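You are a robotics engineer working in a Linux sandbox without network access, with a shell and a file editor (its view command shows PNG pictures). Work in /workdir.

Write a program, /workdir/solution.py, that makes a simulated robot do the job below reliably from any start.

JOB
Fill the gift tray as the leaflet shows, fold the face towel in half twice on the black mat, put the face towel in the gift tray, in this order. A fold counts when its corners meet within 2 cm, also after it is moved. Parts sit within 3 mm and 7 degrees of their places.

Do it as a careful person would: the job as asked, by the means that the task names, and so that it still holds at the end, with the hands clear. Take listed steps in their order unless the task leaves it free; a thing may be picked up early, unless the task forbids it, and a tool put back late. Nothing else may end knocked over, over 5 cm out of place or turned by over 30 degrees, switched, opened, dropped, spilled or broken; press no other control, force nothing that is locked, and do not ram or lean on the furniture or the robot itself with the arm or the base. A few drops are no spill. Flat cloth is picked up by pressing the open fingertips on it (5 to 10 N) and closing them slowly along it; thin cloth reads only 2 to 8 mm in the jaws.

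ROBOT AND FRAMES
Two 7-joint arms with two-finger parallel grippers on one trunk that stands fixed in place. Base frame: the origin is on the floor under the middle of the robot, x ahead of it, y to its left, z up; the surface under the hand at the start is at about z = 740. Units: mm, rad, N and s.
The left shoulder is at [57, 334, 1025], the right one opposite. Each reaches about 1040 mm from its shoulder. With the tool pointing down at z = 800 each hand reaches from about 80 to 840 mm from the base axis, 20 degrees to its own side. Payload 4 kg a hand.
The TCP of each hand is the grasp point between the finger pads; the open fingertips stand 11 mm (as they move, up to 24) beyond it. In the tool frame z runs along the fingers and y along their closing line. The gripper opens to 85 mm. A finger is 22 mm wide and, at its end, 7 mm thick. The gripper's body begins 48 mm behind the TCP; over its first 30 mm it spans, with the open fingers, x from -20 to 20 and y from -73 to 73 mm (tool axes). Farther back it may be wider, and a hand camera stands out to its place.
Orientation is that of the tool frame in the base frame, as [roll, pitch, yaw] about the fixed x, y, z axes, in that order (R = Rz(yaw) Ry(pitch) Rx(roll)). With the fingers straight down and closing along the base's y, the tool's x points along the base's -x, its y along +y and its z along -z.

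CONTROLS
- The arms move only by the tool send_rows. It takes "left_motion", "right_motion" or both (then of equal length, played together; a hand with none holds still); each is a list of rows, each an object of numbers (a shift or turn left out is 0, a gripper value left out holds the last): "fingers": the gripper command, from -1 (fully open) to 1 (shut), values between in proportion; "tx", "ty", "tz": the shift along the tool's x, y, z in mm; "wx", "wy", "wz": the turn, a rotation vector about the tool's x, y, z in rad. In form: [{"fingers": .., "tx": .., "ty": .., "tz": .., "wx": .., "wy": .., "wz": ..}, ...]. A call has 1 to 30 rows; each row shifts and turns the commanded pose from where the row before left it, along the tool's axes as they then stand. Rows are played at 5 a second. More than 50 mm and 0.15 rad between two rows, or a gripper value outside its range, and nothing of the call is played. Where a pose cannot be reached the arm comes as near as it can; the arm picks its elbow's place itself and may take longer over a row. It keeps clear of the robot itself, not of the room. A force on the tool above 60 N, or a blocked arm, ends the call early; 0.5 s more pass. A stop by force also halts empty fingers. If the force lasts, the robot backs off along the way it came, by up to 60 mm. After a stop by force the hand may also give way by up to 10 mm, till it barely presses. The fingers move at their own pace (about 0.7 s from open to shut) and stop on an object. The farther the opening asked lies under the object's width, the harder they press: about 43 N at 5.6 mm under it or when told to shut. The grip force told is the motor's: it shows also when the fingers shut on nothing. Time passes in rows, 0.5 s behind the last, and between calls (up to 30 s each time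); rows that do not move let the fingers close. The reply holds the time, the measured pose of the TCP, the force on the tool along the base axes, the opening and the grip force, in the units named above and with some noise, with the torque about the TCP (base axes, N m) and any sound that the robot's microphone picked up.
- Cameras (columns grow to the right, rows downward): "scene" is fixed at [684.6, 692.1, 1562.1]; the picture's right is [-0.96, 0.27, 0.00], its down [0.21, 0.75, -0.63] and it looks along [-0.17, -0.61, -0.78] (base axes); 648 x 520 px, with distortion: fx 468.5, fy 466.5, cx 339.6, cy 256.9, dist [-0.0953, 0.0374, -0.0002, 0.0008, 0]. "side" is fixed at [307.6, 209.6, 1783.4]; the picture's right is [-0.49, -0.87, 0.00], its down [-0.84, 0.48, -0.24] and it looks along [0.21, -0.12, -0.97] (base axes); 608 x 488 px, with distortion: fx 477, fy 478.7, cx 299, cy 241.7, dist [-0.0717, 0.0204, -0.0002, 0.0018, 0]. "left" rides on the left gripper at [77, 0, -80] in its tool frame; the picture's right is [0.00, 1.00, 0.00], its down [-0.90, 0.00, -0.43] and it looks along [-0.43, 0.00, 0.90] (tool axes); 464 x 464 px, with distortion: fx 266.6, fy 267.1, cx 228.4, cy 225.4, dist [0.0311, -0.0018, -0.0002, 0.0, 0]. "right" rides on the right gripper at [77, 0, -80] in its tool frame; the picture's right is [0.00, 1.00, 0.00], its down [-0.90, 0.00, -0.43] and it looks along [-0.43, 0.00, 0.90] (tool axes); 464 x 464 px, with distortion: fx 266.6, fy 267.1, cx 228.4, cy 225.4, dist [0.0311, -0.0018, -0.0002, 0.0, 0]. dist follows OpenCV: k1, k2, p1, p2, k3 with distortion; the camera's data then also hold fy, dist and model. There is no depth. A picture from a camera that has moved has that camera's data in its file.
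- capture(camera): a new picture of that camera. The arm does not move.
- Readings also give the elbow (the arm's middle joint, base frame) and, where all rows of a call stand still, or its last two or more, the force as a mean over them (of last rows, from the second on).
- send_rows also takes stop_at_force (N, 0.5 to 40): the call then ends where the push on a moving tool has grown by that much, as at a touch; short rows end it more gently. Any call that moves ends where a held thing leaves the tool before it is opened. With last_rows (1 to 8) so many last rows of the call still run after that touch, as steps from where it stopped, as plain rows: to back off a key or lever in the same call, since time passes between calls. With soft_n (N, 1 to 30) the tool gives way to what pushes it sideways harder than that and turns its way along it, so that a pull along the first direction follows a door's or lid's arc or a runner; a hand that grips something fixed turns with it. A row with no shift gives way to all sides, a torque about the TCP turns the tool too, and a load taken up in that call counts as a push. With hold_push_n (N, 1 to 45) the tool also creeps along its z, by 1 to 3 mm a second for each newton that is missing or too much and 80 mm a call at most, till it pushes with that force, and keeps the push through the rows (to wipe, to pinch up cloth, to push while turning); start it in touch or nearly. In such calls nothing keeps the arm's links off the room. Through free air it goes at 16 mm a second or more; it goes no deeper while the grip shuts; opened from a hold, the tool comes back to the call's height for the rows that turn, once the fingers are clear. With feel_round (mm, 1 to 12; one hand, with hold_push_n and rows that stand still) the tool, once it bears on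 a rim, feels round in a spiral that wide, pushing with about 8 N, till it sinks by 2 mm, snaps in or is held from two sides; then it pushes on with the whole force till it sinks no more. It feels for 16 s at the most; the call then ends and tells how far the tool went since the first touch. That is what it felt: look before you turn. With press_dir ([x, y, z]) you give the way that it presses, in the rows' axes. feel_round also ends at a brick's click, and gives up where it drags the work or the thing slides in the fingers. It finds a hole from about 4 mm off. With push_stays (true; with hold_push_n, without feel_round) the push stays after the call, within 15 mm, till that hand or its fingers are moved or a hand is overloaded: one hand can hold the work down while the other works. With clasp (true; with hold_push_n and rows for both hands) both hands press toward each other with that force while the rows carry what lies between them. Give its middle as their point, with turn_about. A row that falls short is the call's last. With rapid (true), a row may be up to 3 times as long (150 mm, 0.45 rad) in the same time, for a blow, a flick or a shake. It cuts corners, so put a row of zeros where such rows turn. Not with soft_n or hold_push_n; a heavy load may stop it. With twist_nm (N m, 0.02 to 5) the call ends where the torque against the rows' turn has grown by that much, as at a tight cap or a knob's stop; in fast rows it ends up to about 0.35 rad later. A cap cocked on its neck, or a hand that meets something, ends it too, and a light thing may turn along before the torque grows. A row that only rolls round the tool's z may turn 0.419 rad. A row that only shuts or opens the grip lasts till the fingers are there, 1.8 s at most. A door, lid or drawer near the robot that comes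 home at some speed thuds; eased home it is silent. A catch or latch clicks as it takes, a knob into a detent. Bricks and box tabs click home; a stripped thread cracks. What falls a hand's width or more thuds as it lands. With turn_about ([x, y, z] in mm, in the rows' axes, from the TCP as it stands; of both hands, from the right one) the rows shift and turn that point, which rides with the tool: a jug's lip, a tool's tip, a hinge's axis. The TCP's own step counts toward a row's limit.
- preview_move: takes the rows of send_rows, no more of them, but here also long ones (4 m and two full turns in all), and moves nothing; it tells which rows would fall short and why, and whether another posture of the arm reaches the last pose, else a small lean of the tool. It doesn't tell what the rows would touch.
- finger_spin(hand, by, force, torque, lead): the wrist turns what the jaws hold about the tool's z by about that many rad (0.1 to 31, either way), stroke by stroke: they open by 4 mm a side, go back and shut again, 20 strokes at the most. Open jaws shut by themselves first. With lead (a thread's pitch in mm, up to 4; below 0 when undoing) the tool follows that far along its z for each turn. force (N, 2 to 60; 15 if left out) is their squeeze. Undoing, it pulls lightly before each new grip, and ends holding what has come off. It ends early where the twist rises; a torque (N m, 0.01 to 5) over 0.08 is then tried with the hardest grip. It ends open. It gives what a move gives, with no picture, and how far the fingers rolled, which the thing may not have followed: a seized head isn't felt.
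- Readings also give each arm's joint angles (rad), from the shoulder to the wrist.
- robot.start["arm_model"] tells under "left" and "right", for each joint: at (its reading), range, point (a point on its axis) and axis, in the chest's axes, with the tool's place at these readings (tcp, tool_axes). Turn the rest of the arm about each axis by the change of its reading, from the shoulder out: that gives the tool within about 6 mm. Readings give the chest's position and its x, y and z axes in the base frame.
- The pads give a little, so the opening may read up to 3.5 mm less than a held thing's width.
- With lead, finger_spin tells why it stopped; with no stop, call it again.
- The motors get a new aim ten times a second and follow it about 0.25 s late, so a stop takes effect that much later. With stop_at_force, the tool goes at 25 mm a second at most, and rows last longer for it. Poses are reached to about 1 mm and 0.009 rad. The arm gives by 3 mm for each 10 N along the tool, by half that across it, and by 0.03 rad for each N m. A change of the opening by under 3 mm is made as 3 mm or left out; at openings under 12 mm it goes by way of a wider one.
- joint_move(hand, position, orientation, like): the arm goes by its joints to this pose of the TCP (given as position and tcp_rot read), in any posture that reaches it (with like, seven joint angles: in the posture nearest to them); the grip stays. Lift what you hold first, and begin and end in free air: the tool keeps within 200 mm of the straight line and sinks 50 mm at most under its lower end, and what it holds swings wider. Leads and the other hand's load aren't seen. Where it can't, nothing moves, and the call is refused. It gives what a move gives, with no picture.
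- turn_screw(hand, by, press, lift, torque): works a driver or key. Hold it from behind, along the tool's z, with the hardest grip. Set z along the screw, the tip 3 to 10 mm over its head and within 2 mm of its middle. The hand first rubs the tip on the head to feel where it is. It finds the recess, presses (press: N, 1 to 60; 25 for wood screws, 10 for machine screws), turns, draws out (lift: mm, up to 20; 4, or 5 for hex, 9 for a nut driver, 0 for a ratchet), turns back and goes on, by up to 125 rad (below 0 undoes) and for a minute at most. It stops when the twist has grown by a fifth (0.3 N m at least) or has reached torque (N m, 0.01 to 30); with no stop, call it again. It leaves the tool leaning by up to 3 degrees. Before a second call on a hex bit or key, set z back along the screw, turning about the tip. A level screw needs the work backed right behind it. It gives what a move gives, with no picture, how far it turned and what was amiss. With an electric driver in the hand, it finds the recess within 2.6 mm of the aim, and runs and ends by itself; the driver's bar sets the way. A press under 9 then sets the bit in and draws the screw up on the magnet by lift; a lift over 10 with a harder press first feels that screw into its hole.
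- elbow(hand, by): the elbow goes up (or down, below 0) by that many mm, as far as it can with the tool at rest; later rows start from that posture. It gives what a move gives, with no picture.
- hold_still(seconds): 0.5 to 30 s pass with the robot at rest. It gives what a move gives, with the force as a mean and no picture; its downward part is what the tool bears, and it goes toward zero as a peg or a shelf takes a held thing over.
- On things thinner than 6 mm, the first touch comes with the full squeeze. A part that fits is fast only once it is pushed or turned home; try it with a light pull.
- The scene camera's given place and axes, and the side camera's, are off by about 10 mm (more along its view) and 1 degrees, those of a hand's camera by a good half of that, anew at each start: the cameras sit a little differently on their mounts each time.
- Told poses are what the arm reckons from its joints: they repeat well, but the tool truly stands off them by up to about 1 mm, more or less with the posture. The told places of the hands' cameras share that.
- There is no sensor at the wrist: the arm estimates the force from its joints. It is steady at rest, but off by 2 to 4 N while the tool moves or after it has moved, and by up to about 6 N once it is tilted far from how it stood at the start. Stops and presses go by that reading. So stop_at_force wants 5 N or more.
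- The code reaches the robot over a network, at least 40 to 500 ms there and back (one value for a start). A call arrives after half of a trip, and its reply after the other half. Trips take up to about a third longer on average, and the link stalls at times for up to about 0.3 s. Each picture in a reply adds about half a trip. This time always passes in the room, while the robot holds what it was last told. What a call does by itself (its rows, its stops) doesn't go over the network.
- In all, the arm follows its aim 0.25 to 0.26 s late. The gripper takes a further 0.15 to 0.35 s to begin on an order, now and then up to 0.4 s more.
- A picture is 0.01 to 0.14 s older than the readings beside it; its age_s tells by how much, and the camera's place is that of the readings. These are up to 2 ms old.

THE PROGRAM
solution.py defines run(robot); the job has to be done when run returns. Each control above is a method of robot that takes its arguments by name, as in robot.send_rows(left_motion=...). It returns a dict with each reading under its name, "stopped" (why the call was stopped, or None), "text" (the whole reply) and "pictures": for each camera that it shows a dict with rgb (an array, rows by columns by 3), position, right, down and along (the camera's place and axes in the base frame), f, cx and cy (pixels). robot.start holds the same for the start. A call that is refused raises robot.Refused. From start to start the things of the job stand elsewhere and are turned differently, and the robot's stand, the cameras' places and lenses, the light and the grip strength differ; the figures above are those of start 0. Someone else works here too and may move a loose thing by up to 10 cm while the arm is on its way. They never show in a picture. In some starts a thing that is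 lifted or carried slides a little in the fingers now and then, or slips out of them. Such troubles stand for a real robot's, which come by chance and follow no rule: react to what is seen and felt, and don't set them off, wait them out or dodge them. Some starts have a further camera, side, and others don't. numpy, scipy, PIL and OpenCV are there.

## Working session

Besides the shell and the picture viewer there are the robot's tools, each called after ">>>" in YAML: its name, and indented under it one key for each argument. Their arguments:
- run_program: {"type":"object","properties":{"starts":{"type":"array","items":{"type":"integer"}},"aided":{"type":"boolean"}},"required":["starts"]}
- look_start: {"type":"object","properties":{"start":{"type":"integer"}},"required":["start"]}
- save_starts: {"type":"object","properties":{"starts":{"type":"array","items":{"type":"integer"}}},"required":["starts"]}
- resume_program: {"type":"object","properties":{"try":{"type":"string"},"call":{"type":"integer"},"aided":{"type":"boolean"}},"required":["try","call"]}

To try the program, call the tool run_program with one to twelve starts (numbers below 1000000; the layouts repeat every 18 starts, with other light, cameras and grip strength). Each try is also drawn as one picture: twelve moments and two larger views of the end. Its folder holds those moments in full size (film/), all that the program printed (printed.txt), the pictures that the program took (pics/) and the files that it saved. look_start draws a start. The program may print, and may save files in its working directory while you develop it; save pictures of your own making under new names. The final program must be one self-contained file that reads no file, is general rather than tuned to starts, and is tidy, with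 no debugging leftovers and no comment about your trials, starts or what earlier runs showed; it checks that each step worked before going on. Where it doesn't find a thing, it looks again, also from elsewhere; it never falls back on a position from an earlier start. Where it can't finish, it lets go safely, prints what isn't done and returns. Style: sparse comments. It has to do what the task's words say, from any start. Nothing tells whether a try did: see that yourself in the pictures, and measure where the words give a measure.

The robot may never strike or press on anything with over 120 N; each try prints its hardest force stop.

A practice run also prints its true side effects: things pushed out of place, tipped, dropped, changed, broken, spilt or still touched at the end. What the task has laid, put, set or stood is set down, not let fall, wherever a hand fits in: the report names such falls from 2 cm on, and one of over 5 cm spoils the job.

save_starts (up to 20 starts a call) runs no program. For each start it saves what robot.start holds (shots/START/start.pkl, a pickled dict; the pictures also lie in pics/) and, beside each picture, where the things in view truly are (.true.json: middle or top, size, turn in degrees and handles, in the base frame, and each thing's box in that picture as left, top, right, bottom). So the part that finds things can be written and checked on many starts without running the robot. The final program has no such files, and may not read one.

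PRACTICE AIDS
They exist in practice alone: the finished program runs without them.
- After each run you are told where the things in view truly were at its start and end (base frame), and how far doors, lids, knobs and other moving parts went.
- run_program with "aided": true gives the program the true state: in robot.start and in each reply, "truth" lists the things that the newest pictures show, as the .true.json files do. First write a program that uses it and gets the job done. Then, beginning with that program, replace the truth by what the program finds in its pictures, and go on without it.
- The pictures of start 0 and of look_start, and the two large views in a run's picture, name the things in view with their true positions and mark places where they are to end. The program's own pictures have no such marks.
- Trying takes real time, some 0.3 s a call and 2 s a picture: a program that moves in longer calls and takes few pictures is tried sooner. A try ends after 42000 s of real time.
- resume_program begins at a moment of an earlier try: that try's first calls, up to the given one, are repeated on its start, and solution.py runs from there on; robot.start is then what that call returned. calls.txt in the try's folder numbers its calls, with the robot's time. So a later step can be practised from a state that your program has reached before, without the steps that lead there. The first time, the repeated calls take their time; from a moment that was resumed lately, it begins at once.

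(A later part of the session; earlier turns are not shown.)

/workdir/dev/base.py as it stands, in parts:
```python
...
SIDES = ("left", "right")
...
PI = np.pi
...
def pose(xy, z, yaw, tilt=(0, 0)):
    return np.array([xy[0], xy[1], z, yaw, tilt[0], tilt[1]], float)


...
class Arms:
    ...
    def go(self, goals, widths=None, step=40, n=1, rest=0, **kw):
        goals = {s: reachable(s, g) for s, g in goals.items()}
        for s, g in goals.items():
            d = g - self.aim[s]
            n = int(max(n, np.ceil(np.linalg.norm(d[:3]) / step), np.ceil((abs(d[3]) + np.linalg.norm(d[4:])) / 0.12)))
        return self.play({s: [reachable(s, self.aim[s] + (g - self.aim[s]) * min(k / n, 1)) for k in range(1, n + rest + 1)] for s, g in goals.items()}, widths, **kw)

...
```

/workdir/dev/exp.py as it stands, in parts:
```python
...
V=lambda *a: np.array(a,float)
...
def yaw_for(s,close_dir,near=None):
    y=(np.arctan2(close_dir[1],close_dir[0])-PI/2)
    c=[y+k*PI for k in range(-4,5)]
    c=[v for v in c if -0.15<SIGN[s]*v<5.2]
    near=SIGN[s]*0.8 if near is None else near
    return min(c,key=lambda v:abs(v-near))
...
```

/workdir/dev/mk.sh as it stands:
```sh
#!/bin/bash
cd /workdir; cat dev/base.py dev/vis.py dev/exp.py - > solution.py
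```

>>> run_program:
  starts: [4,9,1,8]
  aided: true

```text
start 4: the program ran to its end; ended at 52 s after 29 calls; force stops 0; side effects: none; picture: runs/005_start4/film.png
truly, at the start (base frame, mm): gift tray middle [593.0, -261.0, 755.0], turned 86.0 degrees; face cream jar middle [729.0, 394.0, 762.0], turned -72.0 degrees; serum bottle middle [526.0, 377.0, 784.0], turned -140.0 degrees; wrapped soap middle [459.0, 387.0, 765.0], turned -97.0 degrees; lip balm middle [574.0, 370.0, 773.0], turned 128.0 degrees; roll-on perfume middle [619.0, 383.0, 780.0], turned -17.0 degrees; face towel middle [605.0, 156.0, 762.0], its own corners [[529.0, 155.0, 745.0], [593.0, 57.0, 747.0], [725.0, 237.0, 745.0], [512.0, 150.0, 764.0]], 30% lying open; black mat top [575.0, 130.0, 742.0], turned 90.0 degrees; gift tray top [625.0, -263.0, 745.0], turned -94.0 degrees; saddle hook middle [506.0, 535.0, 771.0], turned -90.0 degrees; saddle hook middle [506.0, 580.0, 771.0], turned -90.0 degrees; lipstick cap middle [440.0, -405.0, 760.0], turned 90.0 degrees; rack post middle [655.0, 555.0, 818.0], turned 90.0 degrees; yellow nail polish middle [506.0, -405.0, 774.0], turned -90.0 degrees; hook holder middle [527.0, 580.0, 760.0], turned -90.0 degrees; blue nail polish middle [572.0, -405.0, 774.0], turned -90.0 degrees
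truly, at the end (base frame, mm): gift tray middle [593.0, -261.0, 755.0], turned 86.0 degrees; face cream jar middle [729.0, 394.0, 762.0], turned -72.0 degrees; serum bottle middle [526.0, 377.0, 784.0], turned -140.0 degrees; wrapped soap middle [459.0, 387.0, 765.0], turned -97.0 degrees; lip balm middle [574.0, 370.0, 773.0], turned 128.0 degrees; roll-on perfume middle [619.0, 383.0, 780.0], turned -17.0 degrees; face towel middle [528.0, 131.0, 754.0], its own corners [[440.0, -61.0, 758.0], [568.0, 36.0, 745.0], [444.0, 316.0, 748.0], [515.0, 225.0, 745.0]], 43% lying open; black mat top [575.0, 130.0, 742.0], turned 90.0 degrees; gift tray top [625.0, -263.0, 745.0], turned -94.0 degrees; lipstick cap middle [440.0, -405.0, 760.0], turned 90.0 degrees; yellow nail polish middle [506.0, -405.0, 774.0], turned -90.0 degrees; blue nail polish middle [572.0, -405.0, 774.0], turned -90.0 degrees; lipstick cap middle [440.0, -470.0, 760.0], turned 90.0 degrees; lipstick cap middle [506.0, -470.0, 760.0], turned 90.0 degrees; beige foundation bottle middle [638.0, -405.0, 776.0], turned -90.0 degrees; teal nail polish middle [572.0, -470.0, 774.0], turned -90.0 degrees
start TOWEL [[529, 155, 745], [593, 57, 747], [725, 237, 745], [512, 150, 764]] 0.3 top 802.0 sides [117.0, 223.0, 231.0, 26.0]
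touch t=7.4 left p=[707.2, 224.9, 768.5] rot=[-3.139, 0.0, -2.571] F=[-1.2, 0.7, 2.0] w=36.5 gf=0.4 wall=9
pinch t=10.0 left p=[708.7, 223.7, 769.2] rot=[-3.131, 0.005, -2.566] F=[-0.2, 1.0, 6.5] w=4.3 gf=26.4 wall=16
lift 11.2 [('left', [706.0, 225.0, 824.0], 4.3, 26.3, [-1.2, -0.2, -0.9]), ('right', [400.0, -370.0, 1050.0], 85.3, 0.1, [0.7, 0.2, -1.4])]
hang TOWEL [[550, -98, 758], [552, -18, 842], [546, -40, 1162], [481, -102, 974]] 0.11 top 1170.0 sides [116.0, 321.0, 208.0, 227.0]
hang 15.2 [('left', [542.0, -58.0, 1180.0], 4.3, 27.0, [0.2, 2.0, -0.9]), ('right', [400.0, -370.0, 1050.0], 85.3, 0.0, [0.4, 0.2, -0.9])]
laid TOWEL [[577, -64, 748], [521, 76, 745], [543, 359, 769], [421, 147, 745]] 0.57 top 778.0 sides [151.0, 285.0, 246.0, 262.0]
tail [577.52613017 -59.71520384] [0.06484158 0.99789557] 396.05307887236967
touch t=30.1 right p=[579.1, -39.8, 768.6] rot=[-3.14, 0.002, 1.51] F=[-1.7, 0.1, 2.7] w=36.5 gf=0.2 wall=79
pinch t=33.3 right p=[580.7, -39.1, 768.7] rot=[3.138, -0.007, 1.503] F=[0.3, -0.5, 8.0] w=4.3 gf=26.9 wall=93
diag TOWEL [[654, -59, 982], [602, 48, 767], [653, 319, 979], [579, 216, 792]] 0.33 top 982.0 sides [246.0, 348.0, 226.0, 343.0]
diag 37.6 [('left', [654.0, 298.0, 994.0], 4.3, 27.1, [0.9, 0.8, -0.1]), ('right', [652.0, -36.0, 995.0], 4.3, 26.9, [-0.1, -0.1, -1.5])]
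laid 41.8 [('left', [453.0, 297.0, 774.0], 4.3, 26.8, [1.1, 1.3, 1.1]), ('right', [453.0, -36.0, 775.0], 4.3, 27.2, [-0.3, 0.5, 0.4])]
top TOWEL [[440, -61, 758], [568, 36, 745], [444, 316, 748], [515, 225, 745]] 0.43 top 780.0 sides [161.0, 306.0, 115.0, 296.0]

start 9: the program ran to its end; ended at 57 s after 29 calls; force stops 0; side effects: none; picture: runs/005_start9/film.png
truly, at the start (base frame, mm): gift tray middle [443.0, -302.0, 755.0], turned 87.0 degrees; face cream jar middle [435.0, 269.0, 762.0], turned 122.0 degrees; serum bottle middle [241.0, 321.0, 784.0], turned -170.0 degrees; wrapped soap middle [234.0, 43.0, 765.0], turned -174.0 degrees; lip balm middle [339.0, 305.0, 773.0], turned -172.0 degrees; roll-on perfume middle [586.0, 323.0, 780.0], turned -89.0 degrees; face towel middle [431.0, 105.0, 762.0], its own corners [[367.0, 90.0, 745.0], [440.0, 3.0, 748.0], [531.0, 211.0, 746.0], [350.0, 79.0, 782.0]], 30% lying open; black mat top [425.0, 30.0, 742.0], turned 90.0 degrees; gift tray top [476.0, -303.0, 745.0], turned -93.0 degrees; rack post middle [505.0, 455.0, 818.0], turned 90.0 degrees; gift tray leaflet middle [762.0, -69.0, 873.0], turned -86.0 degrees; saddle hook middle [356.0, 435.0, 771.0], turned -90.0 degrees; saddle hook middle [356.0, 480.0, 771.0], turned -90.0 degrees; rack post middle [505.0, 525.0, 818.0], turned 90.0 degrees; beige foundation bottle middle [488.0, -505.0, 776.0], turned -90.0 degrees; cream foundation bottle middle [554.0, -505.0, 776.0], turned -90.0 degrees
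truly, at the end (base frame, mm): gift tray middle [443.0, -302.0, 755.0], turned 87.0 degrees; face cream jar middle [435.0, 269.0, 762.0], turned 122.0 degrees; serum bottle middle [241.0, 321.0, 784.0], turned -170.0 degrees; wrapped soap middle [234.0, 43.0, 765.0], turned -174.0 degrees; lip balm middle [339.0, 305.0, 773.0], turned -172.0 degrees; roll-on perfume middle [586.0, 323.0, 780.0], turned -89.0 degrees; face towel middle [372.0, 17.0, 751.0], its own corners [[342.0, -183.0, 747.0], [444.0, -93.0, 745.0], [303.0, 217.0, 765.0], [495.0, 98.0, 746.0]], 51% lying open; black mat top [425.0, 30.0, 742.0], turned 90.0 degrees; gift tray top [476.0, -303.0, 745.0], turned -93.0 degrees; beige foundation bottle middle [488.0, -505.0, 776.0], turned -90.0 degrees; blue nail polish middle [422.0, -505.0, 774.0], turned -90.0 degrees; yellow nail polish middle [356.0, -505.0, 774.0], turned -90.0 degrees; cream foundation bottle middle [554.0, -505.0, 776.0], turned -90.0 degrees; lipstick cap middle [290.0, -505.0, 760.0], turned 90.0 degrees; teal nail polish middle [422.0, -570.0, 774.0], turned -90.0 degrees; green nail polish middle [488.0, -570.0, 774.0], turned -90.0 degrees
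start TOWEL [[367, 90, 745], [440, 3, 748], [531, 211, 746], [350, 79, 782]] 0.3 top 813.0 sides [114.0, 227.0, 227.0, 42.0]
touch t=7.9 left p=[516.2, 195.7, 768.2] rot=[3.138, -0.003, -2.324] F=[-1.4, -0.3, 3.1] w=35.5 gf=0.1 wall=9
pinch t=10.7 left p=[517.1, 194.6, 768.7] rot=[-3.136, 0.002, -2.327] F=[1.5, -0.7, 7.1] w=4.5 gf=23.1 wall=20
lift 11.8 [('left', [516.0, 195.0, 826.0], 4.5, 22.6, [-0.1, -0.1, -0.6]), ('right', [401.0, -470.0, 1050.0], 85.2, 0.0, [-1.0, -0.7, 0.0])]
hang TOWEL [[395, -183, 753], [464, -143, 848], [395, -144, 1166], [322, -204, 951]] 0.1 top 1166.0 sides [124.0, 325.0, 235.0, 212.0]
hang 16.1 [('left', [393.0, -160.0, 1181.0], 4.0, 22.3, [0.1, -0.1, -1.4]), ('right', [401.0, -470.0, 1050.0], 85.2, 0.1, [-0.4, -1.1, -0.3])]
laid TOWEL [[387, -127, 746], [389, -4, 745], [395, 254, 775], [390, 46, 745]] 0.38 top 780.0 sides [123.0, 260.0, 210.0, 173.0]
tail [ 401.68208666 -149.68336244] [-0.14235348  0.98981589] 384.7413931720052
touch t=30.6 right p=[400.3, -130.7, 771.0] rot=[3.14, -0.002, 1.716] F=[0.0, -2.8, 3.7] w=36.8 gf=0.1 wall=93
pinch t=37.4 right p=[399.6, -130.6, 771.5] rot=[3.14, 0.0, 1.717] F=[0.0, -3.1, 6.7] w=6.8 gf=7.4 wall=131
diag TOWEL [[495, -152, 903], [497, -88, 839], [503, 213, 985], [501, 117, 760]] 0.23 top 988.0 sides [91.0, 335.0, 245.0, 305.0]
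diag 41.5 [('left', [502.0, 195.0, 996.0], 4.0, 22.7, [-0.4, -1.0, -0.6]), ('right', [505.0, -136.0, 998.0], 6.0, 6.4, [-1.8, -0.7, -1.2])]
laid 46.3 [('left', [304.0, 196.0, 775.0], 4.0, 23.0, [0.0, -0.3, 1.7]), ('right', [306.0, -134.0, 777.0], 6.0, 6.4, [-0.7, -1.4, 2.6])]
top TOWEL [[342, -183, 747], [444, -93, 745], [303, 217, 765], [495, 98, 746]] 0.51 top 772.0 sides [136.0, 341.0, 227.0, 320.0]

start 1: the program ran to its end; ended at 71 s after 30 calls; force stops 0; side effects: none; picture: runs/005_start1/film.png
truly, at the start (base frame, mm): gift tray middle [627.0, -392.0, 755.0], turned -93.0 degrees; face cream jar middle [612.0, 232.0, 762.0], turned -157.0 degrees; serum bottle middle [798.0, 262.0, 784.0], turned -156.0 degrees; wrapped soap middle [728.0, 224.0, 765.0], turned 98.0 degrees; lip balm middle [519.0, 206.0, 773.0], turned -70.0 degrees; roll-on perfume middle [757.0, 167.0, 780.0], turned -138.0 degrees; face towel middle [545.0, 12.0, 760.0], its own corners [[479.0, -6.0, 745.0], [544.0, -93.0, 747.0], [674.0, 88.0, 747.0], [426.0, 71.0, 747.0]], 36% lying open; black mat top [575.0, -20.0, 742.0], turned 90.0 degrees; gift tray top [594.0, -390.0, 745.0], turned 87.0 degrees; saddle hook middle [506.0, 475.0, 771.0], turned -90.0 degrees; notched bar middle [430.0, 675.0, 749.0], turned -90.0 degrees; saddle hook middle [506.0, 430.0, 771.0], turned -90.0 degrees; hook rack sign middle [495.0, 675.0, 766.0], turned -90.0 degrees; saddle hook middle [506.0, 385.0, 771.0], turned -90.0 degrees; hook holder middle [527.0, 430.0, 760.0], turned -90.0 degrees; yellow nail polish middle [506.0, -555.0, 774.0], turned -90.0 degrees
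truly, at the end (base frame, mm): gift tray middle [627.0, -392.0, 755.0], turned -93.0 degrees; face cream jar middle [612.0, 232.0, 762.0], turned -157.0 degrees; serum bottle middle [798.0, 262.0, 784.0], turned -156.0 degrees; wrapped soap middle [728.0, 224.0, 765.0], turned 98.0 degrees; lip balm middle [519.0, 206.0, 773.0], turned -70.0 degrees; roll-on perfume middle [757.0, 167.0, 780.0], turned -138.0 degrees; face towel middle [535.0, -22.0, 752.0], its own corners [[440.0, -206.0, 757.0], [585.0, -136.0, 771.0], [455.0, 173.0, 762.0], [649.0, 54.0, 745.0]], 47% lying open; black mat top [575.0, -20.0, 742.0], turned 90.0 degrees; gift tray top [594.0, -390.0, 745.0], turned 87.0 degrees; lipstick cap middle [440.0, -555.0, 760.0], turned 90.0 degrees; yellow nail polish middle [506.0, -555.0, 774.0], turned -90.0 degrees; blue nail polish middle [572.0, -555.0, 774.0], turned -90.0 degrees; lipstick cap middle [440.0, -620.0, 760.0], turned 90.0 degrees; lipstick cap middle [506.0, -620.0, 760.0], turned 90.0 degrees; beige foundation bottle middle [638.0, -555.0, 776.0], turned -90.0 degrees; teal nail polish middle [572.0, -620.0, 774.0], turned -90.0 degrees
start TOWEL [[479, -6, 745], [544, -93, 747], [674, 88, 747], [426, 71, 747]] 0.36 top 805.0 sides [109.0, 223.0, 249.0, 93.0]
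touch t=17.5 left p=[653.9, 76.9, 768.7] rot=[3.138, -0.002, -2.674] F=[0.9, 0.5, 1.5] w=36.5 gf=0.4 wall=17
pinch t=20.8 left p=[654.5, 77.0, 769.1] rot=[-3.136, 0.005, -2.674] F=[2.7, 1.1, 6.0] w=4.2 gf=38.6 wall=28
lift 22.3 [('left', [653.0, 78.0, 824.0], 4.2, 39.1, [2.5, 0.7, -1.1]), ('right', [400.0, -520.0, 1049.0], 85.1, 0.0, [1.4, -0.1, -0.4])]
hang TOWEL [[561, -288, 759], [503, -169, 855], [551, -195, 1158], [575, -241, 945]] 0.12 top 1169.0 sides [164.0, 308.0, 219.0, 192.0]
hang 26.5 [('left', [544.0, -209.0, 1179.0], 3.4, 39.2, [0.7, 0.0, -0.5]), ('right', [400.0, -520.0, 1049.0], 85.1, 0.1, [1.4, -0.1, -0.4])]
laid TOWEL [[543, -238, 745], [572, -20, 745], [544, 208, 769], [556, 34, 744]] 0.68 top 769.0 sides [220.0, 231.0, 176.0, 272.0]
tail [ 542.35409541 -234.80588034] [0.0454892  0.99896483] 419.8142184148282
touch t=45.5 right p=[543.8, -214.8, 768.3] rot=[-3.142, 0.002, 1.524] F=[1.1, 0.1, 2.1] w=36.1 gf=0.1 wall=118
pinch t=48.6 right p=[544.1, -214.3, 768.8] rot=[3.133, -0.005, 1.531] F=[2.1, -0.3, 6.4] w=4.6 gf=38.8 wall=130
diag TOWEL [[654, -209, 981], [653, -98, 766], [655, 167, 979], [648, 51, 762]] 0.22 top 982.0 sides [242.0, 340.0, 246.0, 340.0]
diag 53.3 [('left', [655.0, 145.0, 994.0], 3.4, 38.5, [1.9, -0.4, 0.3]), ('right', [653.0, -186.0, 997.0], 4.6, 38.5, [1.8, 0.3, -0.9])]
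laid 59.5 [('left', [454.0, 146.0, 774.0], 3.4, 39.0, [3.8, 1.1, 1.4]), ('right', [454.0, -184.0, 776.0], 4.6, 39.0, [0.2, 0.2, 0.3])]
top TOWEL [[440, -206, 757], [585, -136, 771], [455, 173, 762], [649, 54, 745]] 0.47 top 781.0 sides [162.0, 335.0, 228.0, 334.0]

start 8: the program ran to its end; ended at 62 s after 29 calls; force stops 0; side effects: none; picture: runs/005_start8/film.png
truly, at the start (base frame, mm): gift tray middle [439.0, -332.0, 756.0], turned -107.0 degrees; face cream jar middle [380.0, 269.0, 762.0], turned 27.0 degrees; serum bottle middle [616.0, 120.0, 784.0], turned 11.0 degrees; wrapped soap middle [568.0, 266.0, 765.0], turned 100.0 degrees; lip balm middle [448.0, 246.0, 773.0], turned 132.0 degrees; roll-on perfume middle [303.0, 209.0, 780.0], turned 67.0 degrees; face towel middle [440.0, 45.0, 761.0], its own corners [[374.0, 8.0, 745.0], [475.0, -53.0, 748.0], [513.0, 172.0, 746.0], [347.0, 8.0, 768.0]], 31% lying open; black mat top [425.0, -20.0, 742.0], turned 90.0 degrees; gift tray top [408.0, -323.0, 746.0], turned 73.0 degrees; rack post middle [505.0, 405.0, 818.0], turned 90.0 degrees; gift tray leaflet middle [754.0, -2.0, 873.0], turned -92.0 degrees; saddle hook middle [356.0, 385.0, 771.0], turned -90.0 degrees; rack post middle [505.0, 475.0, 818.0], turned 90.0 degrees; saddle hook middle [356.0, 430.0, 771.0], turned -90.0 degrees; beige foundation bottle middle [488.0, -555.0, 776.0], turned -90.0 degrees; blue nail polish middle [422.0, -555.0, 774.0], turned -90.0 degrees
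truly, at the end (base frame, mm): gift tray middle [446.0, -334.0, 756.0], turned -112.0 degrees; face cream jar middle [380.0, 269.0, 762.0], turned 27.0 degrees; serum bottle middle [616.0, 120.0, 784.0], turned 11.0 degrees; wrapped soap middle [568.0, 266.0, 765.0], turned 100.0 degrees; lip balm middle [448.0, 246.0, 773.0], turned 132.0 degrees; roll-on perfume middle [303.0, 209.0, 780.0], turned 67.0 degrees; face towel middle [405.0, 34.0, 755.0], its own corners [[340.0, -125.0, 748.0], [495.0, -86.0, 745.0], [269.0, 83.0, 768.0], [392.0, 153.0, 745.0]], 46% lying open; black mat top [425.0, -20.0, 742.0], turned 90.0 degrees; gift tray top [416.0, -322.0, 746.0], turned 68.0 degrees; beige foundation bottle middle [488.0, -555.0, 776.0], turned -90.0 degrees; blue nail polish middle [422.0, -555.0, 774.0], turned -90.0 degrees; cream foundation bottle middle [554.0, -555.0, 776.0], turned -90.0 degrees; yellow nail polish middle [356.0, -555.0, 774.0], turned -90.0 degrees; lipstick cap middle [290.0, -555.0, 760.0], turned 90.0 degrees; teal nail polish middle [422.0, -620.0, 774.0], turned -90.0 degrees; green nail polish middle [488.0, -620.0, 774.0], turned -90.0 degrees
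start TOWEL [[374, 8, 745], [475, -53, 748], [513, 172, 746], [347, 8, 768]] 0.31 top 800.0 sides [118.0, 228.0, 234.0, 35.0]
touch t=6.8 left p=[501.4, 152.8, 768.4] rot=[3.141, 0.0, -2.126] F=[-0.1, 0.2, 4.4] w=36.0 gf=0.0 wall=8
pinch t=9.8 left p=[502.5, 151.8, 769.4] rot=[3.142, -0.003, -2.128] F=[-0.1, 0.0, 7.6] w=4.5 gf=21.8 wall=19
lift 11.0 [('left', [501.0, 153.0, 827.0], 4.5, 21.7, [-0.6, 0.1, 0.2]), ('right', [400.0, -520.0, 1050.0], 85.0, 0.1, [-1.8, 0.0, 0.0])]
hang TOWEL [[396, -229, 770], [426, -180, 850], [397, -193, 1165], [331, -260, 974]] 0.11 top 1171.0 sides [98.0, 317.0, 213.0, 216.0]
hang 15.2 [('left', [393.0, -209.0, 1183.0], 4.5, 21.8, [0.6, 1.4, 0.5]), ('right', [400.0, -521.0, 1050.0], 85.0, 0.2, [-1.4, 0.5, -0.4])]
laid TOWEL [[347, -201, 766], [456, -118, 745], [394, 206, 774], [344, -10, 745]] 0.43 top 775.0 sides [139.0, 331.0, 224.0, 192.0]
tail [ 350.63987256 -206.91386061] [-0.39071377  0.92051222] 394.4163980412194
touch t=28.7 right p=[342.3, -189.0, 769.3] rot=[3.138, 0.002, 1.974] F=[-0.9, 0.4, 4.8] w=44.4 gf=0.4 wall=85
pinch t=44.3 right p=[342.9, -188.5, 769.2] rot=[3.135, 0.0, 1.975] F=[-2.8, 1.7, 6.6] w=38.1 gf=2.3 wall=158
STOP stopped in row 2 (right hand): the held thing left the tool; the commanded pose is now the measured one
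STOP stopped in row 3 (right hand): the held thing left the tool; the commanded pose is now the measured one
diag TOWEL [[346, -185, 772], [456, -118, 745], [415, 199, 813], [345, -6, 745]] 0.41 top 813.0 sides [132.0, 327.0, 227.0, 181.0]
diag 46.3 [('left', [414.0, 178.0, 826.0], 4.5, 21.6, [-0.3, -0.6, 1.2]), ('right', [372.0, -189.0, 834.0], 0.0, 17.3, [-0.5, 0.2, -0.9])]
laid 51.5 [('left', [304.0, 146.0, 780.0], 4.5, 21.6, [0.3, 0.6, 2.4]), ('right', [305.0, -185.0, 780.0], 0.0, 17.0, [-0.4, -0.1, -0.3])]
top TOWEL [[340, -125, 748], [495, -86, 745], [269, 83, 768], [392, 153, 745]] 0.46 top 795.0 sides [160.0, 283.0, 143.0, 283.0]
```

```bash
cd /workdir; python3 dev/sheet.py 005 4 400 '~2:3:scene' '*right' '*side' '*left'
```

```text
4 runs 16 pictures
```

View /workdir/view/a.png

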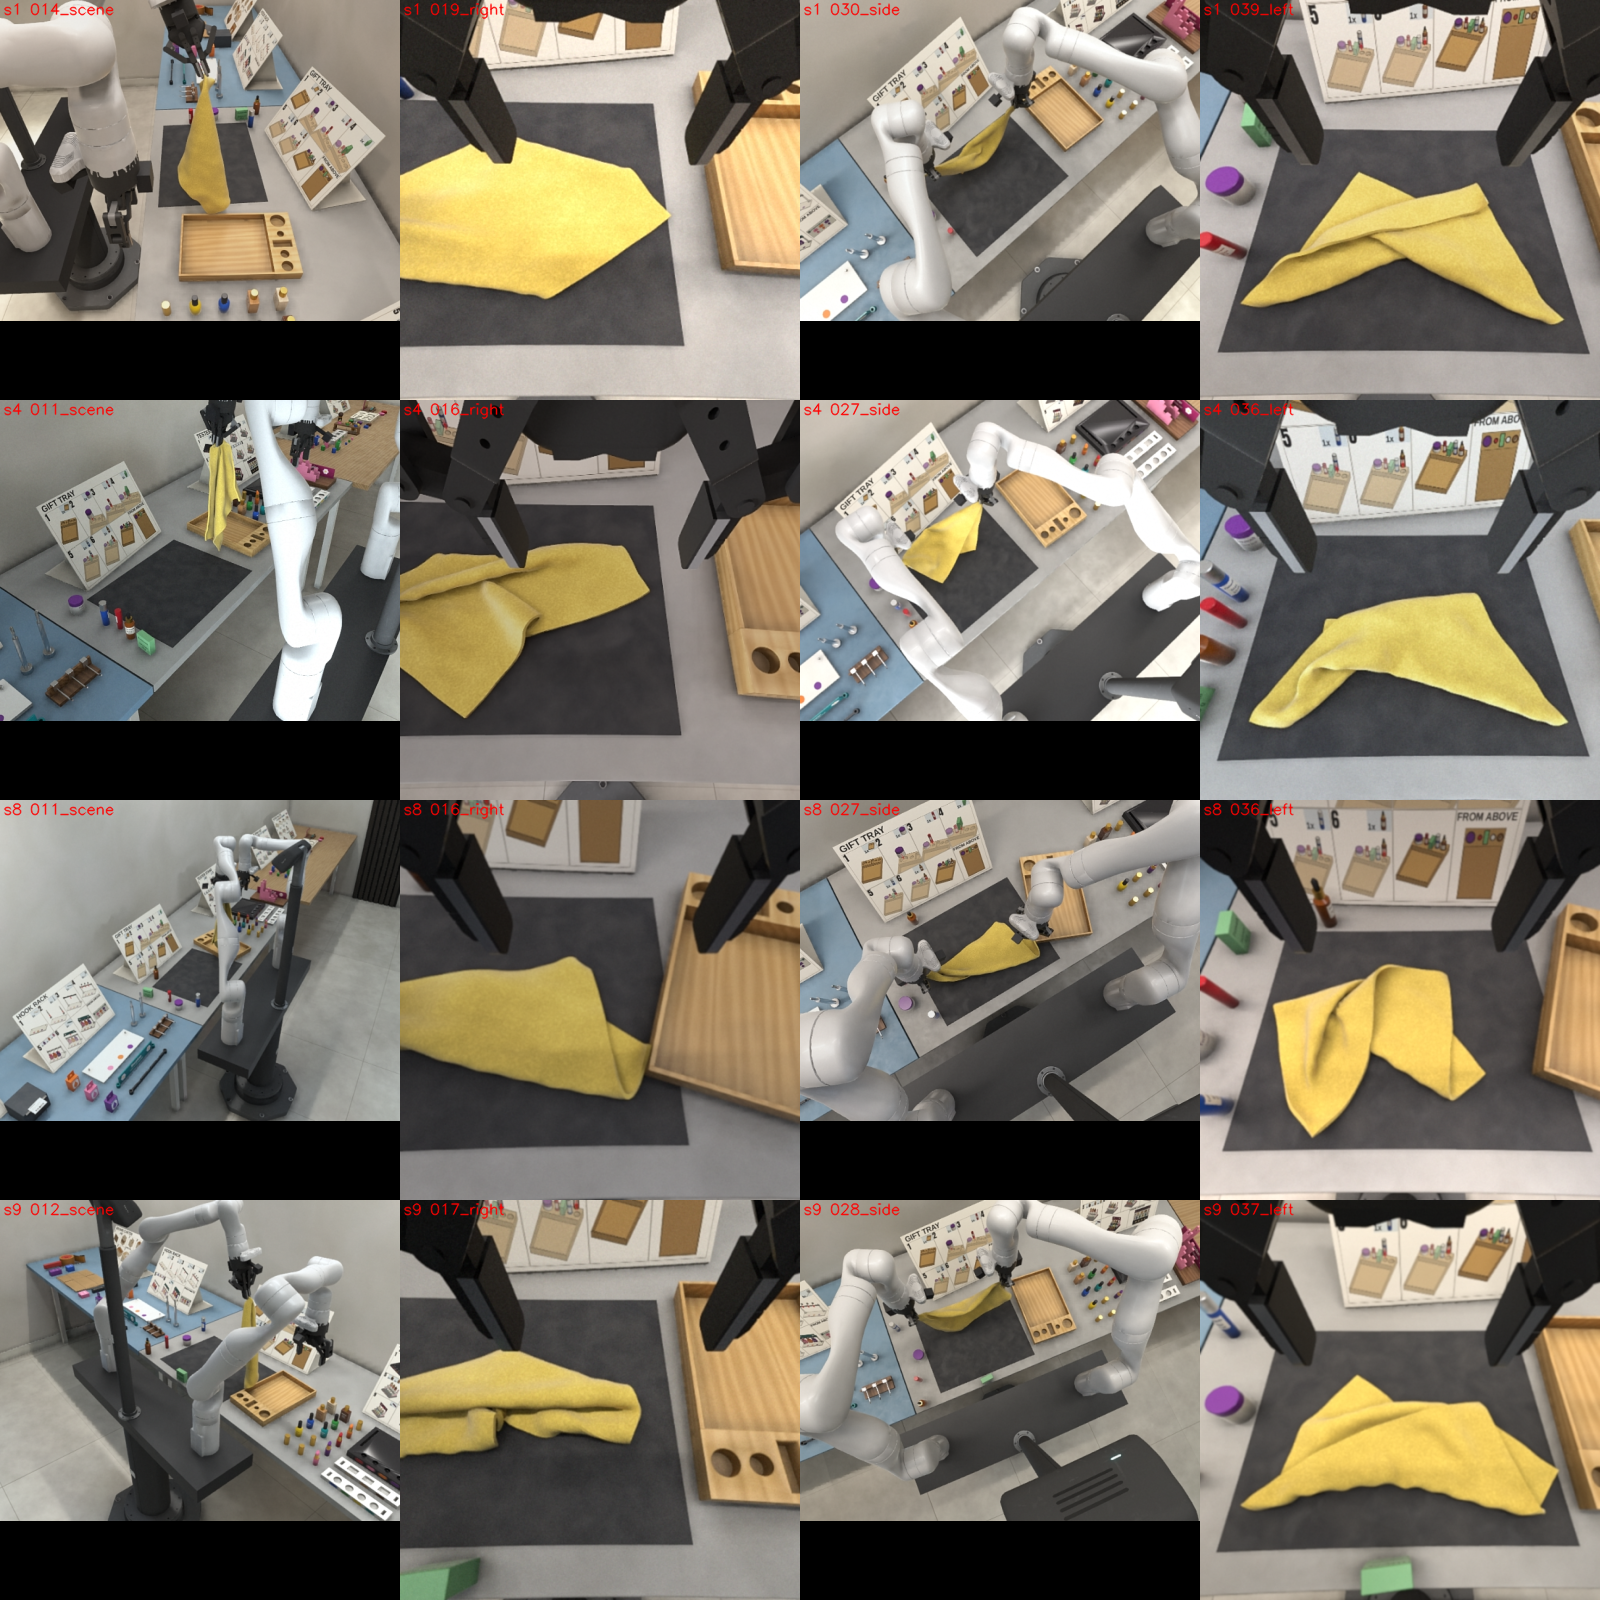

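```bash
cd /workdir
dev/mk.sh <<'E'
def run(robot):
    a = Arms(robot)
    T={t['name']+('_top' if 'top' in t else ''):t for t in robot.start['truth']}
    import json; json.dump(T,open('truth.json','w'))
    mx,my=T['black mat_top']['top'][:2]
    def both(l,r):
        g={}
        if l is not None: g['left']=l
        if r is not None: g['right']=r
        a.go(g,rest=1,step=45)
        for s in g: robot.capture(camera=s)
    a.go({s:a.aim[s]*[1,1,0,1,1,1]+[0,0,1100,0,0,0] for s in SIDES})
    both(pose((430,200),1130,0),pose((430,-230),1130,0))
    tc=V(*T['gift tray']['centre'][:2]); ty=np.deg2rad(T['gift tray']['yaw']); u=V(-np.sin(ty),np.cos(ty))
    if u@(tc-T['gift tray_top']['top'][:2])<0: u=-u
    pk=tc+u*118
    def over(xy,z,yaw,back=0): return pose(V(*xy)-back*V(np.cos(yaw),np.sin(yaw)),z,yaw)
    y1=yaw_for('right',u,-1.2)
    both(over((mx-60,my+230),1060,0),over(tc,1000,0,10))
    both(over((mx+170,my+230),1060,0),over(pk,900,y1,0))
    both(over((mx+60,my+200),1060,PI/2),over(pk,960,y1-PI/2,0))
    both(over((mx,my+200),1060,PI),over(pk,900,y1-PI,0))
    for n,yaw in zip(('face cream jar','lip balm','wrapped soap','roll-on perfume','serum bottle'),(2.4,1.8,1.2,0.6,0)):
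        p=V(*T[n]['centre'][:2])
        both(over(p,940,yaw,0),None)
E
```

```text
(no output)
```

>>> run_program:
  starts: [0,2,7,11,13,16]
  aided: true

```text
start 0: the program ran to its end; ended at 37 s after 26 calls; force stops 0; side effects: none; picture: runs/006_start0/film.png
truly, at the start (base frame, mm): gift tray middle [573.0, -137.0, 757.0], turned -176.0 degrees; face cream jar middle [689.0, 401.0, 762.0], turned -8.0 degrees; serum bottle middle [845.0, 311.0, 784.0], turned 141.0 degrees; wrapped soap middle [486.0, 378.0, 765.0], turned -40.0 degrees; lip balm middle [420.0, 386.0, 773.0], turned 75.0 degrees; roll-on perfume middle [836.0, 421.0, 780.0], turned -174.0 degrees; face towel middle [643.0, 217.0, 760.0], its own corners [[579.0, 207.0, 745.0], [629.0, 109.0, 747.0], [777.0, 289.0, 743.0], [529.0, 328.0, 745.0]], 41% lying open; black mat top [575.0, 130.0, 742.0], turned 90.0 degrees; gift tray top [571.0, -104.0, 747.0], turned 4.0 degrees; saddle hook middle [506.0, 535.0, 771.0], turned -90.0 degrees; saddle hook middle [506.0, 580.0, 771.0], turned -90.0 degrees; rack post middle [655.0, 555.0, 818.0], turned 90.0 degrees; hook holder middle [528.0, 580.0, 760.0], turned -90.0 degrees; saddle hook middle [506.0, 625.0, 771.0], turned -90.0 degrees
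truly, at the end (base frame, mm): gift tray middle [573.0, -137.0, 757.0], turned -176.0 degrees; face cream jar middle [689.0, 401.0, 762.0], turned -8.0 degrees; serum bottle middle [845.0, 311.0, 784.0], turned 141.0 degrees; wrapped soap middle [486.0, 378.0, 765.0], turned -40.0 degrees; lip balm middle [420.0, 386.0, 773.0], turned 75.0 degrees; roll-on perfume middle [836.0, 421.0, 780.0], turned -174.0 degrees; face towel middle [643.0, 217.0, 760.0], its own corners [[579.0, 207.0, 745.0], [629.0, 109.0, 747.0], [777.0, 289.0, 743.0], [529.0, 328.0, 745.0]], 41% lying open; black mat top [575.0, 130.0, 742.0], turned 90.0 degrees; gift tray top [571.0, -104.0, 747.0], turned 4.0 degrees; blue nail polish middle [572.0, -405.0, 774.0], turned -90.0 degrees; beige foundation bottle middle [638.0, -405.0, 776.0], turned -90.0 degrees; yellow nail polish middle [506.0, -405.0, 774.0], turned -90.0 degrees; cream foundation bottle middle [704.0, -405.0, 776.0], turned -90.0 degrees; lipstick cap middle [440.0, -405.0, 760.0], turned 90.0 degrees; teal nail polish middle [572.0, -470.0, 774.0], turned -90.0 degrees; green nail polish middle [638.0, -470.0, 774.0], turned -90.0 degrees

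start 2: the program ran to its end; ended at 29 s after 26 calls; force stops 0; side effects: none; picture: runs/006_start2/film.png
truly, at the start (base frame, mm): gift tray middle [440.0, -274.0, 757.0], turned -68.0 degrees; face cream jar middle [258.0, 226.0, 762.0], turned 107.0 degrees; serum bottle middle [610.0, 88.0, 784.0], turned 80.0 degrees; wrapped soap middle [486.0, 246.0, 765.0], turned -91.0 degrees; lip balm middle [695.0, 143.0, 773.0], turned -59.0 degrees; roll-on perfume middle [684.0, 216.0, 780.0], turned -34.0 degrees; face towel middle [419.0, 46.0, 761.0], its own corners [[342.0, 9.0, 745.0], [441.0, -55.0, 748.0], [524.0, 168.0, 746.0], [299.0, 73.0, 745.0]], 36% lying open; black mat top [425.0, -20.0, 742.0], turned 90.0 degrees; gift tray top [410.0, -286.0, 746.0], turned 112.0 degrees; gift tray leaflet middle [768.0, -112.0, 873.0], turned -94.0 degrees; saddle hook middle [356.0, 385.0, 771.0], turned -90.0 degrees; rack post middle [505.0, 405.0, 818.0], turned 90.0 degrees; saddle hook middle [356.0, 430.0, 771.0], turned -90.0 degrees; beige foundation bottle middle [488.0, -555.0, 776.0], turned -90.0 degrees; cream foundation bottle middle [554.0, -555.0, 776.0], turned -90.0 degrees; hook holder middle [377.0, 430.0, 760.0], turned -90.0 degrees
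truly, at the end (base frame, mm): gift tray middle [440.0, -274.0, 757.0], turned -68.0 degrees; face cream jar middle [258.0, 226.0, 762.0], turned 107.0 degrees; serum bottle middle [610.0, 88.0, 784.0], turned 80.0 degrees; wrapped soap middle [486.0, 246.0, 765.0], turned -91.0 degrees; lip balm middle [695.0, 143.0, 773.0], turned -59.0 degrees; roll-on perfume middle [684.0, 216.0, 780.0], turned -34.0 degrees; face towel middle [419.0, 46.0, 761.0], its own corners [[342.0, 9.0, 745.0], [441.0, -55.0, 748.0], [524.0, 168.0, 746.0], [299.0, 73.0, 745.0]], 36% lying open; black mat top [425.0, -20.0, 742.0], turned 90.0 degrees; gift tray top [410.0, -286.0, 746.0], turned 112.0 degrees; gift tray leaflet middle [768.0, -112.0, 873.0], turned -94.0 degrees; cream foundation bottle middle [554.0, -555.0, 776.0], turned -90.0 degrees; beige foundation bottle middle [488.0, -555.0, 776.0], turned -90.0 degrees; rack post middle [505.0, 405.0, 818.0], turned 90.0 degrees; blue nail polish middle [422.0, -555.0, 774.0], turned -90.0 degrees; yellow nail polish middle [356.0, -555.0, 774.0], turned -90.0 degrees; brown foundation bottle middle [554.0, -620.0, 776.0], turned -90.0 degrees

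start 7: the program ran to its end; ended at 29 s after 26 calls; force stops 0; side effects: none; picture: runs/006_start7/film.png
truly, at the start (base frame, mm): gift tray middle [547.0, -275.0, 757.0], turned 43.0 degrees; face cream jar middle [343.0, 90.0, 763.0], turned 162.0 degrees; serum bottle middle [602.0, 237.0, 784.0], turned -104.0 degrees; wrapped soap middle [454.0, 261.0, 765.0], turned 54.0 degrees; lip balm middle [346.0, 259.0, 773.0], turned 58.0 degrees; roll-on perfume middle [540.0, 212.0, 780.0], turned 48.0 degrees; face towel middle [586.0, 7.0, 762.0], its own corners [[522.0, -30.0, 745.0], [625.0, -83.0, 748.0], [653.0, 141.0, 747.0], [523.0, -19.0, 795.0]], 30% lying open; black mat top [525.0, -20.0, 742.0], turned 90.0 degrees; gift tray top [569.0, -299.0, 746.0], turned -137.0 degrees; saddle hook middle [456.0, 385.0, 771.0], turned -90.0 degrees; rack post middle [605.0, 405.0, 818.0], turned 90.0 degrees; saddle hook middle [456.0, 430.0, 771.0], turned -90.0 degrees; hook holder middle [478.0, 430.0, 760.0], turned -90.0 degrees; gift tray leaflet middle [853.0, 25.0, 873.0], turned -88.0 degrees; rack post middle [605.0, 475.0, 818.0], turned 90.0 degrees; saddle hook middle [456.0, 475.0, 771.0], turned -90.0 degrees
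truly, at the end (base frame, mm): gift tray middle [547.0, -275.0, 757.0], turned 43.0 degrees; face cream jar middle [343.0, 90.0, 763.0], turned 162.0 degrees; serum bottle middle [602.0, 237.0, 784.0], turned -104.0 degrees; wrapped soap middle [454.0, 261.0, 765.0], turned 54.0 degrees; lip balm middle [346.0, 259.0, 773.0], turned 58.0 degrees; roll-on perfume middle [540.0, 212.0, 780.0], turned 48.0 degrees; face towel middle [586.0, 7.0, 762.0], its own corners [[522.0, -30.0, 745.0], [625.0, -83.0, 748.0], [653.0, 141.0, 747.0], [523.0, -19.0, 795.0]], 30% lying open; black mat top [525.0, -20.0, 742.0], turned 90.0 degrees; gift tray top [569.0, -299.0, 746.0], turned -137.0 degrees; rack post middle [605.0, 405.0, 818.0], turned 90.0 degrees; saddle hook middle [456.0, 385.0, 771.0], turned -90.0 degrees; rack post middle [605.0, 475.0, 818.0], turned 90.0 degrees; saddle hook middle [456.0, 430.0, 771.0], turned -90.0 degrees; hook holder middle [478.0, 430.0, 760.0], turned -90.0 degrees; saddle hook middle [456.0, 475.0, 771.0], turned -90.0 degrees; gift tray leaflet middle [853.0, 25.0, 873.0], turned -88.0 degrees

start 11: the program ran to its end; ended at 29 s after 26 calls; force stops 0; side effects: none; picture: runs/006_start11/film.png
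truly, at the start (base frame, mm): gift tray middle [585.0, -238.0, 757.0], turned -12.0 degrees; face cream jar middle [740.0, 304.0, 762.0], turned 93.0 degrees; serum bottle middle [622.0, 272.0, 784.0], turned -59.0 degrees; wrapped soap middle [477.0, 293.0, 765.0], turned -137.0 degrees; lip balm middle [390.0, 252.0, 773.0], turned -176.0 degrees; roll-on perfume middle [674.0, 287.0, 780.0], turned 87.0 degrees; face towel middle [578.0, 121.0, 761.0], its own corners [[500.0, 136.0, 745.0], [549.0, 25.0, 748.0], [707.0, 187.0, 746.0], [473.0, 151.0, 771.0]], 30% lying open; black mat top [575.0, 30.0, 742.0], turned 90.0 degrees; gift tray top [578.0, -269.0, 746.0], turned 168.0 degrees; saddle hook middle [506.0, 435.0, 771.0], turned -90.0 degrees; saddle hook middle [506.0, 480.0, 771.0], turned -90.0 degrees; rack post middle [655.0, 455.0, 818.0], turned 90.0 degrees; yellow nail polish middle [506.0, -505.0, 774.0], turned -90.0 degrees; hook holder middle [527.0, 480.0, 760.0], turned -90.0 degrees; lipstick cap middle [440.0, -505.0, 760.0], turned 90.0 degrees; blue nail polish middle [572.0, -505.0, 774.0], turned -90.0 degrees
truly, at the end (base frame, mm): gift tray middle [585.0, -238.0, 757.0], turned -12.0 degrees; face cream jar middle [740.0, 304.0, 762.0], turned 93.0 degrees; serum bottle middle [622.0, 272.0, 784.0], turned -59.0 degrees; wrapped soap middle [477.0, 293.0, 765.0], turned -137.0 degrees; lip balm middle [390.0, 252.0, 773.0], turned -176.0 degrees; roll-on perfume middle [674.0, 287.0, 780.0], turned 87.0 degrees; face towel middle [578.0, 121.0, 761.0], its own corners [[500.0, 136.0, 745.0], [549.0, 25.0, 748.0], [707.0, 187.0, 746.0], [473.0, 151.0, 771.0]], 30% lying open; black mat top [575.0, 30.0, 742.0], turned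 90.0 degrees; gift tray top [578.0, -269.0, 746.0], turned 168.0 degrees; rack post middle [655.0, 455.0, 818.0], turned 90.0 degrees; saddle hook middle [506.0, 435.0, 771.0], turned -90.0 degrees; saddle hook middle [506.0, 480.0, 771.0], turned -90.0 degrees; rack post middle [655.0, 525.0, 818.0], turned 90.0 degrees; hook holder middle [527.0, 480.0, 760.0], turned -90.0 degrees; gift tray leaflet middle [904.0, -91.0, 873.0], turned -86.0 degrees; saddle hook middle [506.0, 525.0, 771.0], turned -90.0 degrees

start 13: the program ran to its end; ended at 39 s after 27 calls; force stops 0; side effects: none; picture: runs/006_start13/film.png
truly, at the start (base frame, mm): gift tray middle [568.0, -149.0, 756.0], turned -139.0 degrees; face cream jar middle [534.0, 404.0, 762.0], turned -168.0 degrees; serum bottle middle [838.0, 413.0, 784.0], turned -102.0 degrees; wrapped soap middle [685.0, 434.0, 765.0], turned -159.0 degrees; lip balm middle [734.0, 391.0, 773.0], turned 120.0 degrees; roll-on perfume middle [671.0, 366.0, 780.0], turned 76.0 degrees; face towel middle [570.0, 196.0, 762.0], its own corners [[504.0, 183.0, 745.0], [570.0, 93.0, 749.0], [685.0, 296.0, 746.0], [464.0, 242.0, 755.0]], 33% lying open; black mat top [575.0, 130.0, 742.0], turned 90.0 degrees; gift tray top [546.0, -124.0, 747.0], turned 41.0 degrees; yellow nail polish middle [506.0, -405.0, 774.0], turned -90.0 degrees; blue nail polish middle [572.0, -405.0, 774.0], turned -90.0 degrees; lipstick cap middle [440.0, -405.0, 760.0], turned 90.0 degrees; beige foundation bottle middle [638.0, -405.0, 776.0], turned -90.0 degrees; cream foundation bottle middle [704.0, -405.0, 776.0], turned -90.0 degrees; lipstick cap middle [506.0, -470.0, 760.0], turned 90.0 degrees; teal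 nail polish middle [572.0, -470.0, 774.0], turned -90.0 degrees
truly, at the end (base frame, mm): gift tray middle [568.0, -149.0, 756.0], turned -139.0 degrees; face cream jar middle [534.0, 404.0, 762.0], turned -168.0 degrees; serum bottle middle [838.0, 413.0, 784.0], turned -102.0 degrees; wrapped soap middle [685.0, 434.0, 765.0], turned -159.0 degrees; lip balm middle [734.0, 391.0, 773.0], turned 120.0 degrees; roll-on perfume middle [671.0, 366.0, 780.0], turned 76.0 degrees; face towel middle [570.0, 196.0, 762.0], its own corners [[504.0, 183.0, 745.0], [570.0, 93.0, 749.0], [685.0, 296.0, 746.0], [464.0, 242.0, 755.0]], 33% lying open; black mat top [575.0, 130.0, 742.0], turned 90.0 degrees; gift tray top [546.0, -124.0, 747.0], turned 41.0 degrees; beige foundation bottle middle [638.0, -405.0, 776.0], turned -90.0 degrees; cream foundation bottle middle [704.0, -405.0, 776.0], turned -90.0 degrees; blue nail polish middle [572.0, -405.0, 774.0], turned -90.0 degrees; yellow nail polish middle [506.0, -405.0, 774.0], turned -90.0 degrees; green nail polish middle [638.0, -470.0, 774.0], turned -90.0 degrees; brown foundation bottle middle [704.0, -470.0, 776.0], turned -90.0 degrees; rack post middle [655.0, 555.0, 818.0], turned 90.0 degrees

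start 16: the program ran to its end; ended at 30 s after 26 calls; force stops 0; side effects: none; picture: runs/006_start16/film.png
truly, at the start (base frame, mm): gift tray middle [570.0, -228.0, 757.0], turned -61.0 degrees; face cream jar middle [594.0, 322.0, 762.0], turned -95.0 degrees; serum bottle middle [511.0, 304.0, 784.0], turned -103.0 degrees; wrapped soap middle [458.0, 260.0, 765.0], turned -87.0 degrees; lip balm middle [831.0, 121.0, 773.0], turned 26.0 degrees; roll-on perfume middle [758.0, 291.0, 780.0], turned -74.0 degrees; face towel middle [516.0, 129.0, 762.0], its own corners [[455.0, 99.0, 745.0], [545.0, 30.0, 748.0], [590.0, 262.0, 744.0], [420.0, 95.0, 784.0]], 31% lying open; black mat top [575.0, 30.0, 742.0], turned 90.0 degrees; gift tray top [542.0, -244.0, 746.0], turned 119.0 degrees; yellow nail polish middle [506.0, -505.0, 774.0], turned -90.0 degrees; lipstick cap middle [440.0, -505.0, 760.0], turned 90.0 degrees; blue nail polish middle [572.0, -505.0, 774.0], turned -90.0 degrees; beige foundation bottle middle [638.0, -505.0, 776.0], turned -90.0 degrees; cream foundation bottle middle [704.0, -505.0, 776.0], turned -90.0 degrees; lipstick cap middle [506.0, -570.0, 760.0], turned 90.0 degrees; saddle hook middle [506.0, 435.0, 771.0], turned -90.0 degrees
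truly, at the end (base frame, mm): gift tray middle [570.0, -228.0, 757.0], turned -61.0 degrees; face cream jar middle [594.0, 322.0, 762.0], turned -95.0 degrees; serum bottle middle [511.0, 304.0, 784.0], turned -103.0 degrees; wrapped soap middle [458.0, 260.0, 765.0], turned -87.0 degrees; lip balm middle [831.0, 121.0, 773.0], turned 26.0 degrees; roll-on perfume middle [758.0, 291.0, 780.0], turned -74.0 degrees; face towel middle [516.0, 129.0, 762.0], its own corners [[455.0, 99.0, 745.0], [545.0, 30.0, 748.0], [590.0, 262.0, 744.0], [420.0, 95.0, 784.0]], 31% lying open; black mat top [575.0, 30.0, 742.0], turned 90.0 degrees; gift tray top [542.0, -244.0, 746.0], turned 119.0 degrees; saddle hook middle [506.0, 435.0, 771.0], turned -90.0 degrees; saddle hook middle [506.0, 480.0, 771.0], turned -90.0 degrees; rack post middle [655.0, 455.0, 818.0], turned 90.0 degrees; hook holder middle [527.0, 480.0, 760.0], turned -90.0 degrees; saddle hook middle [506.0, 525.0, 771.0], turned -90.0 degrees; gift tray leaflet middle [960.0, -87.0, 873.0], turned -90.0 degrees; rack post middle [655.0, 525.0, 818.0], turned 90.0 degrees
```

```bash
cd /workdir; python3 dev/sheet.py 006_start16 5 390 '*left' '*right'; ls runs/006_start16
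```

```text
1 runs 15 pictures
calls.txt
film
film.png
pics
printed.txt
solution.py
truth.json
```

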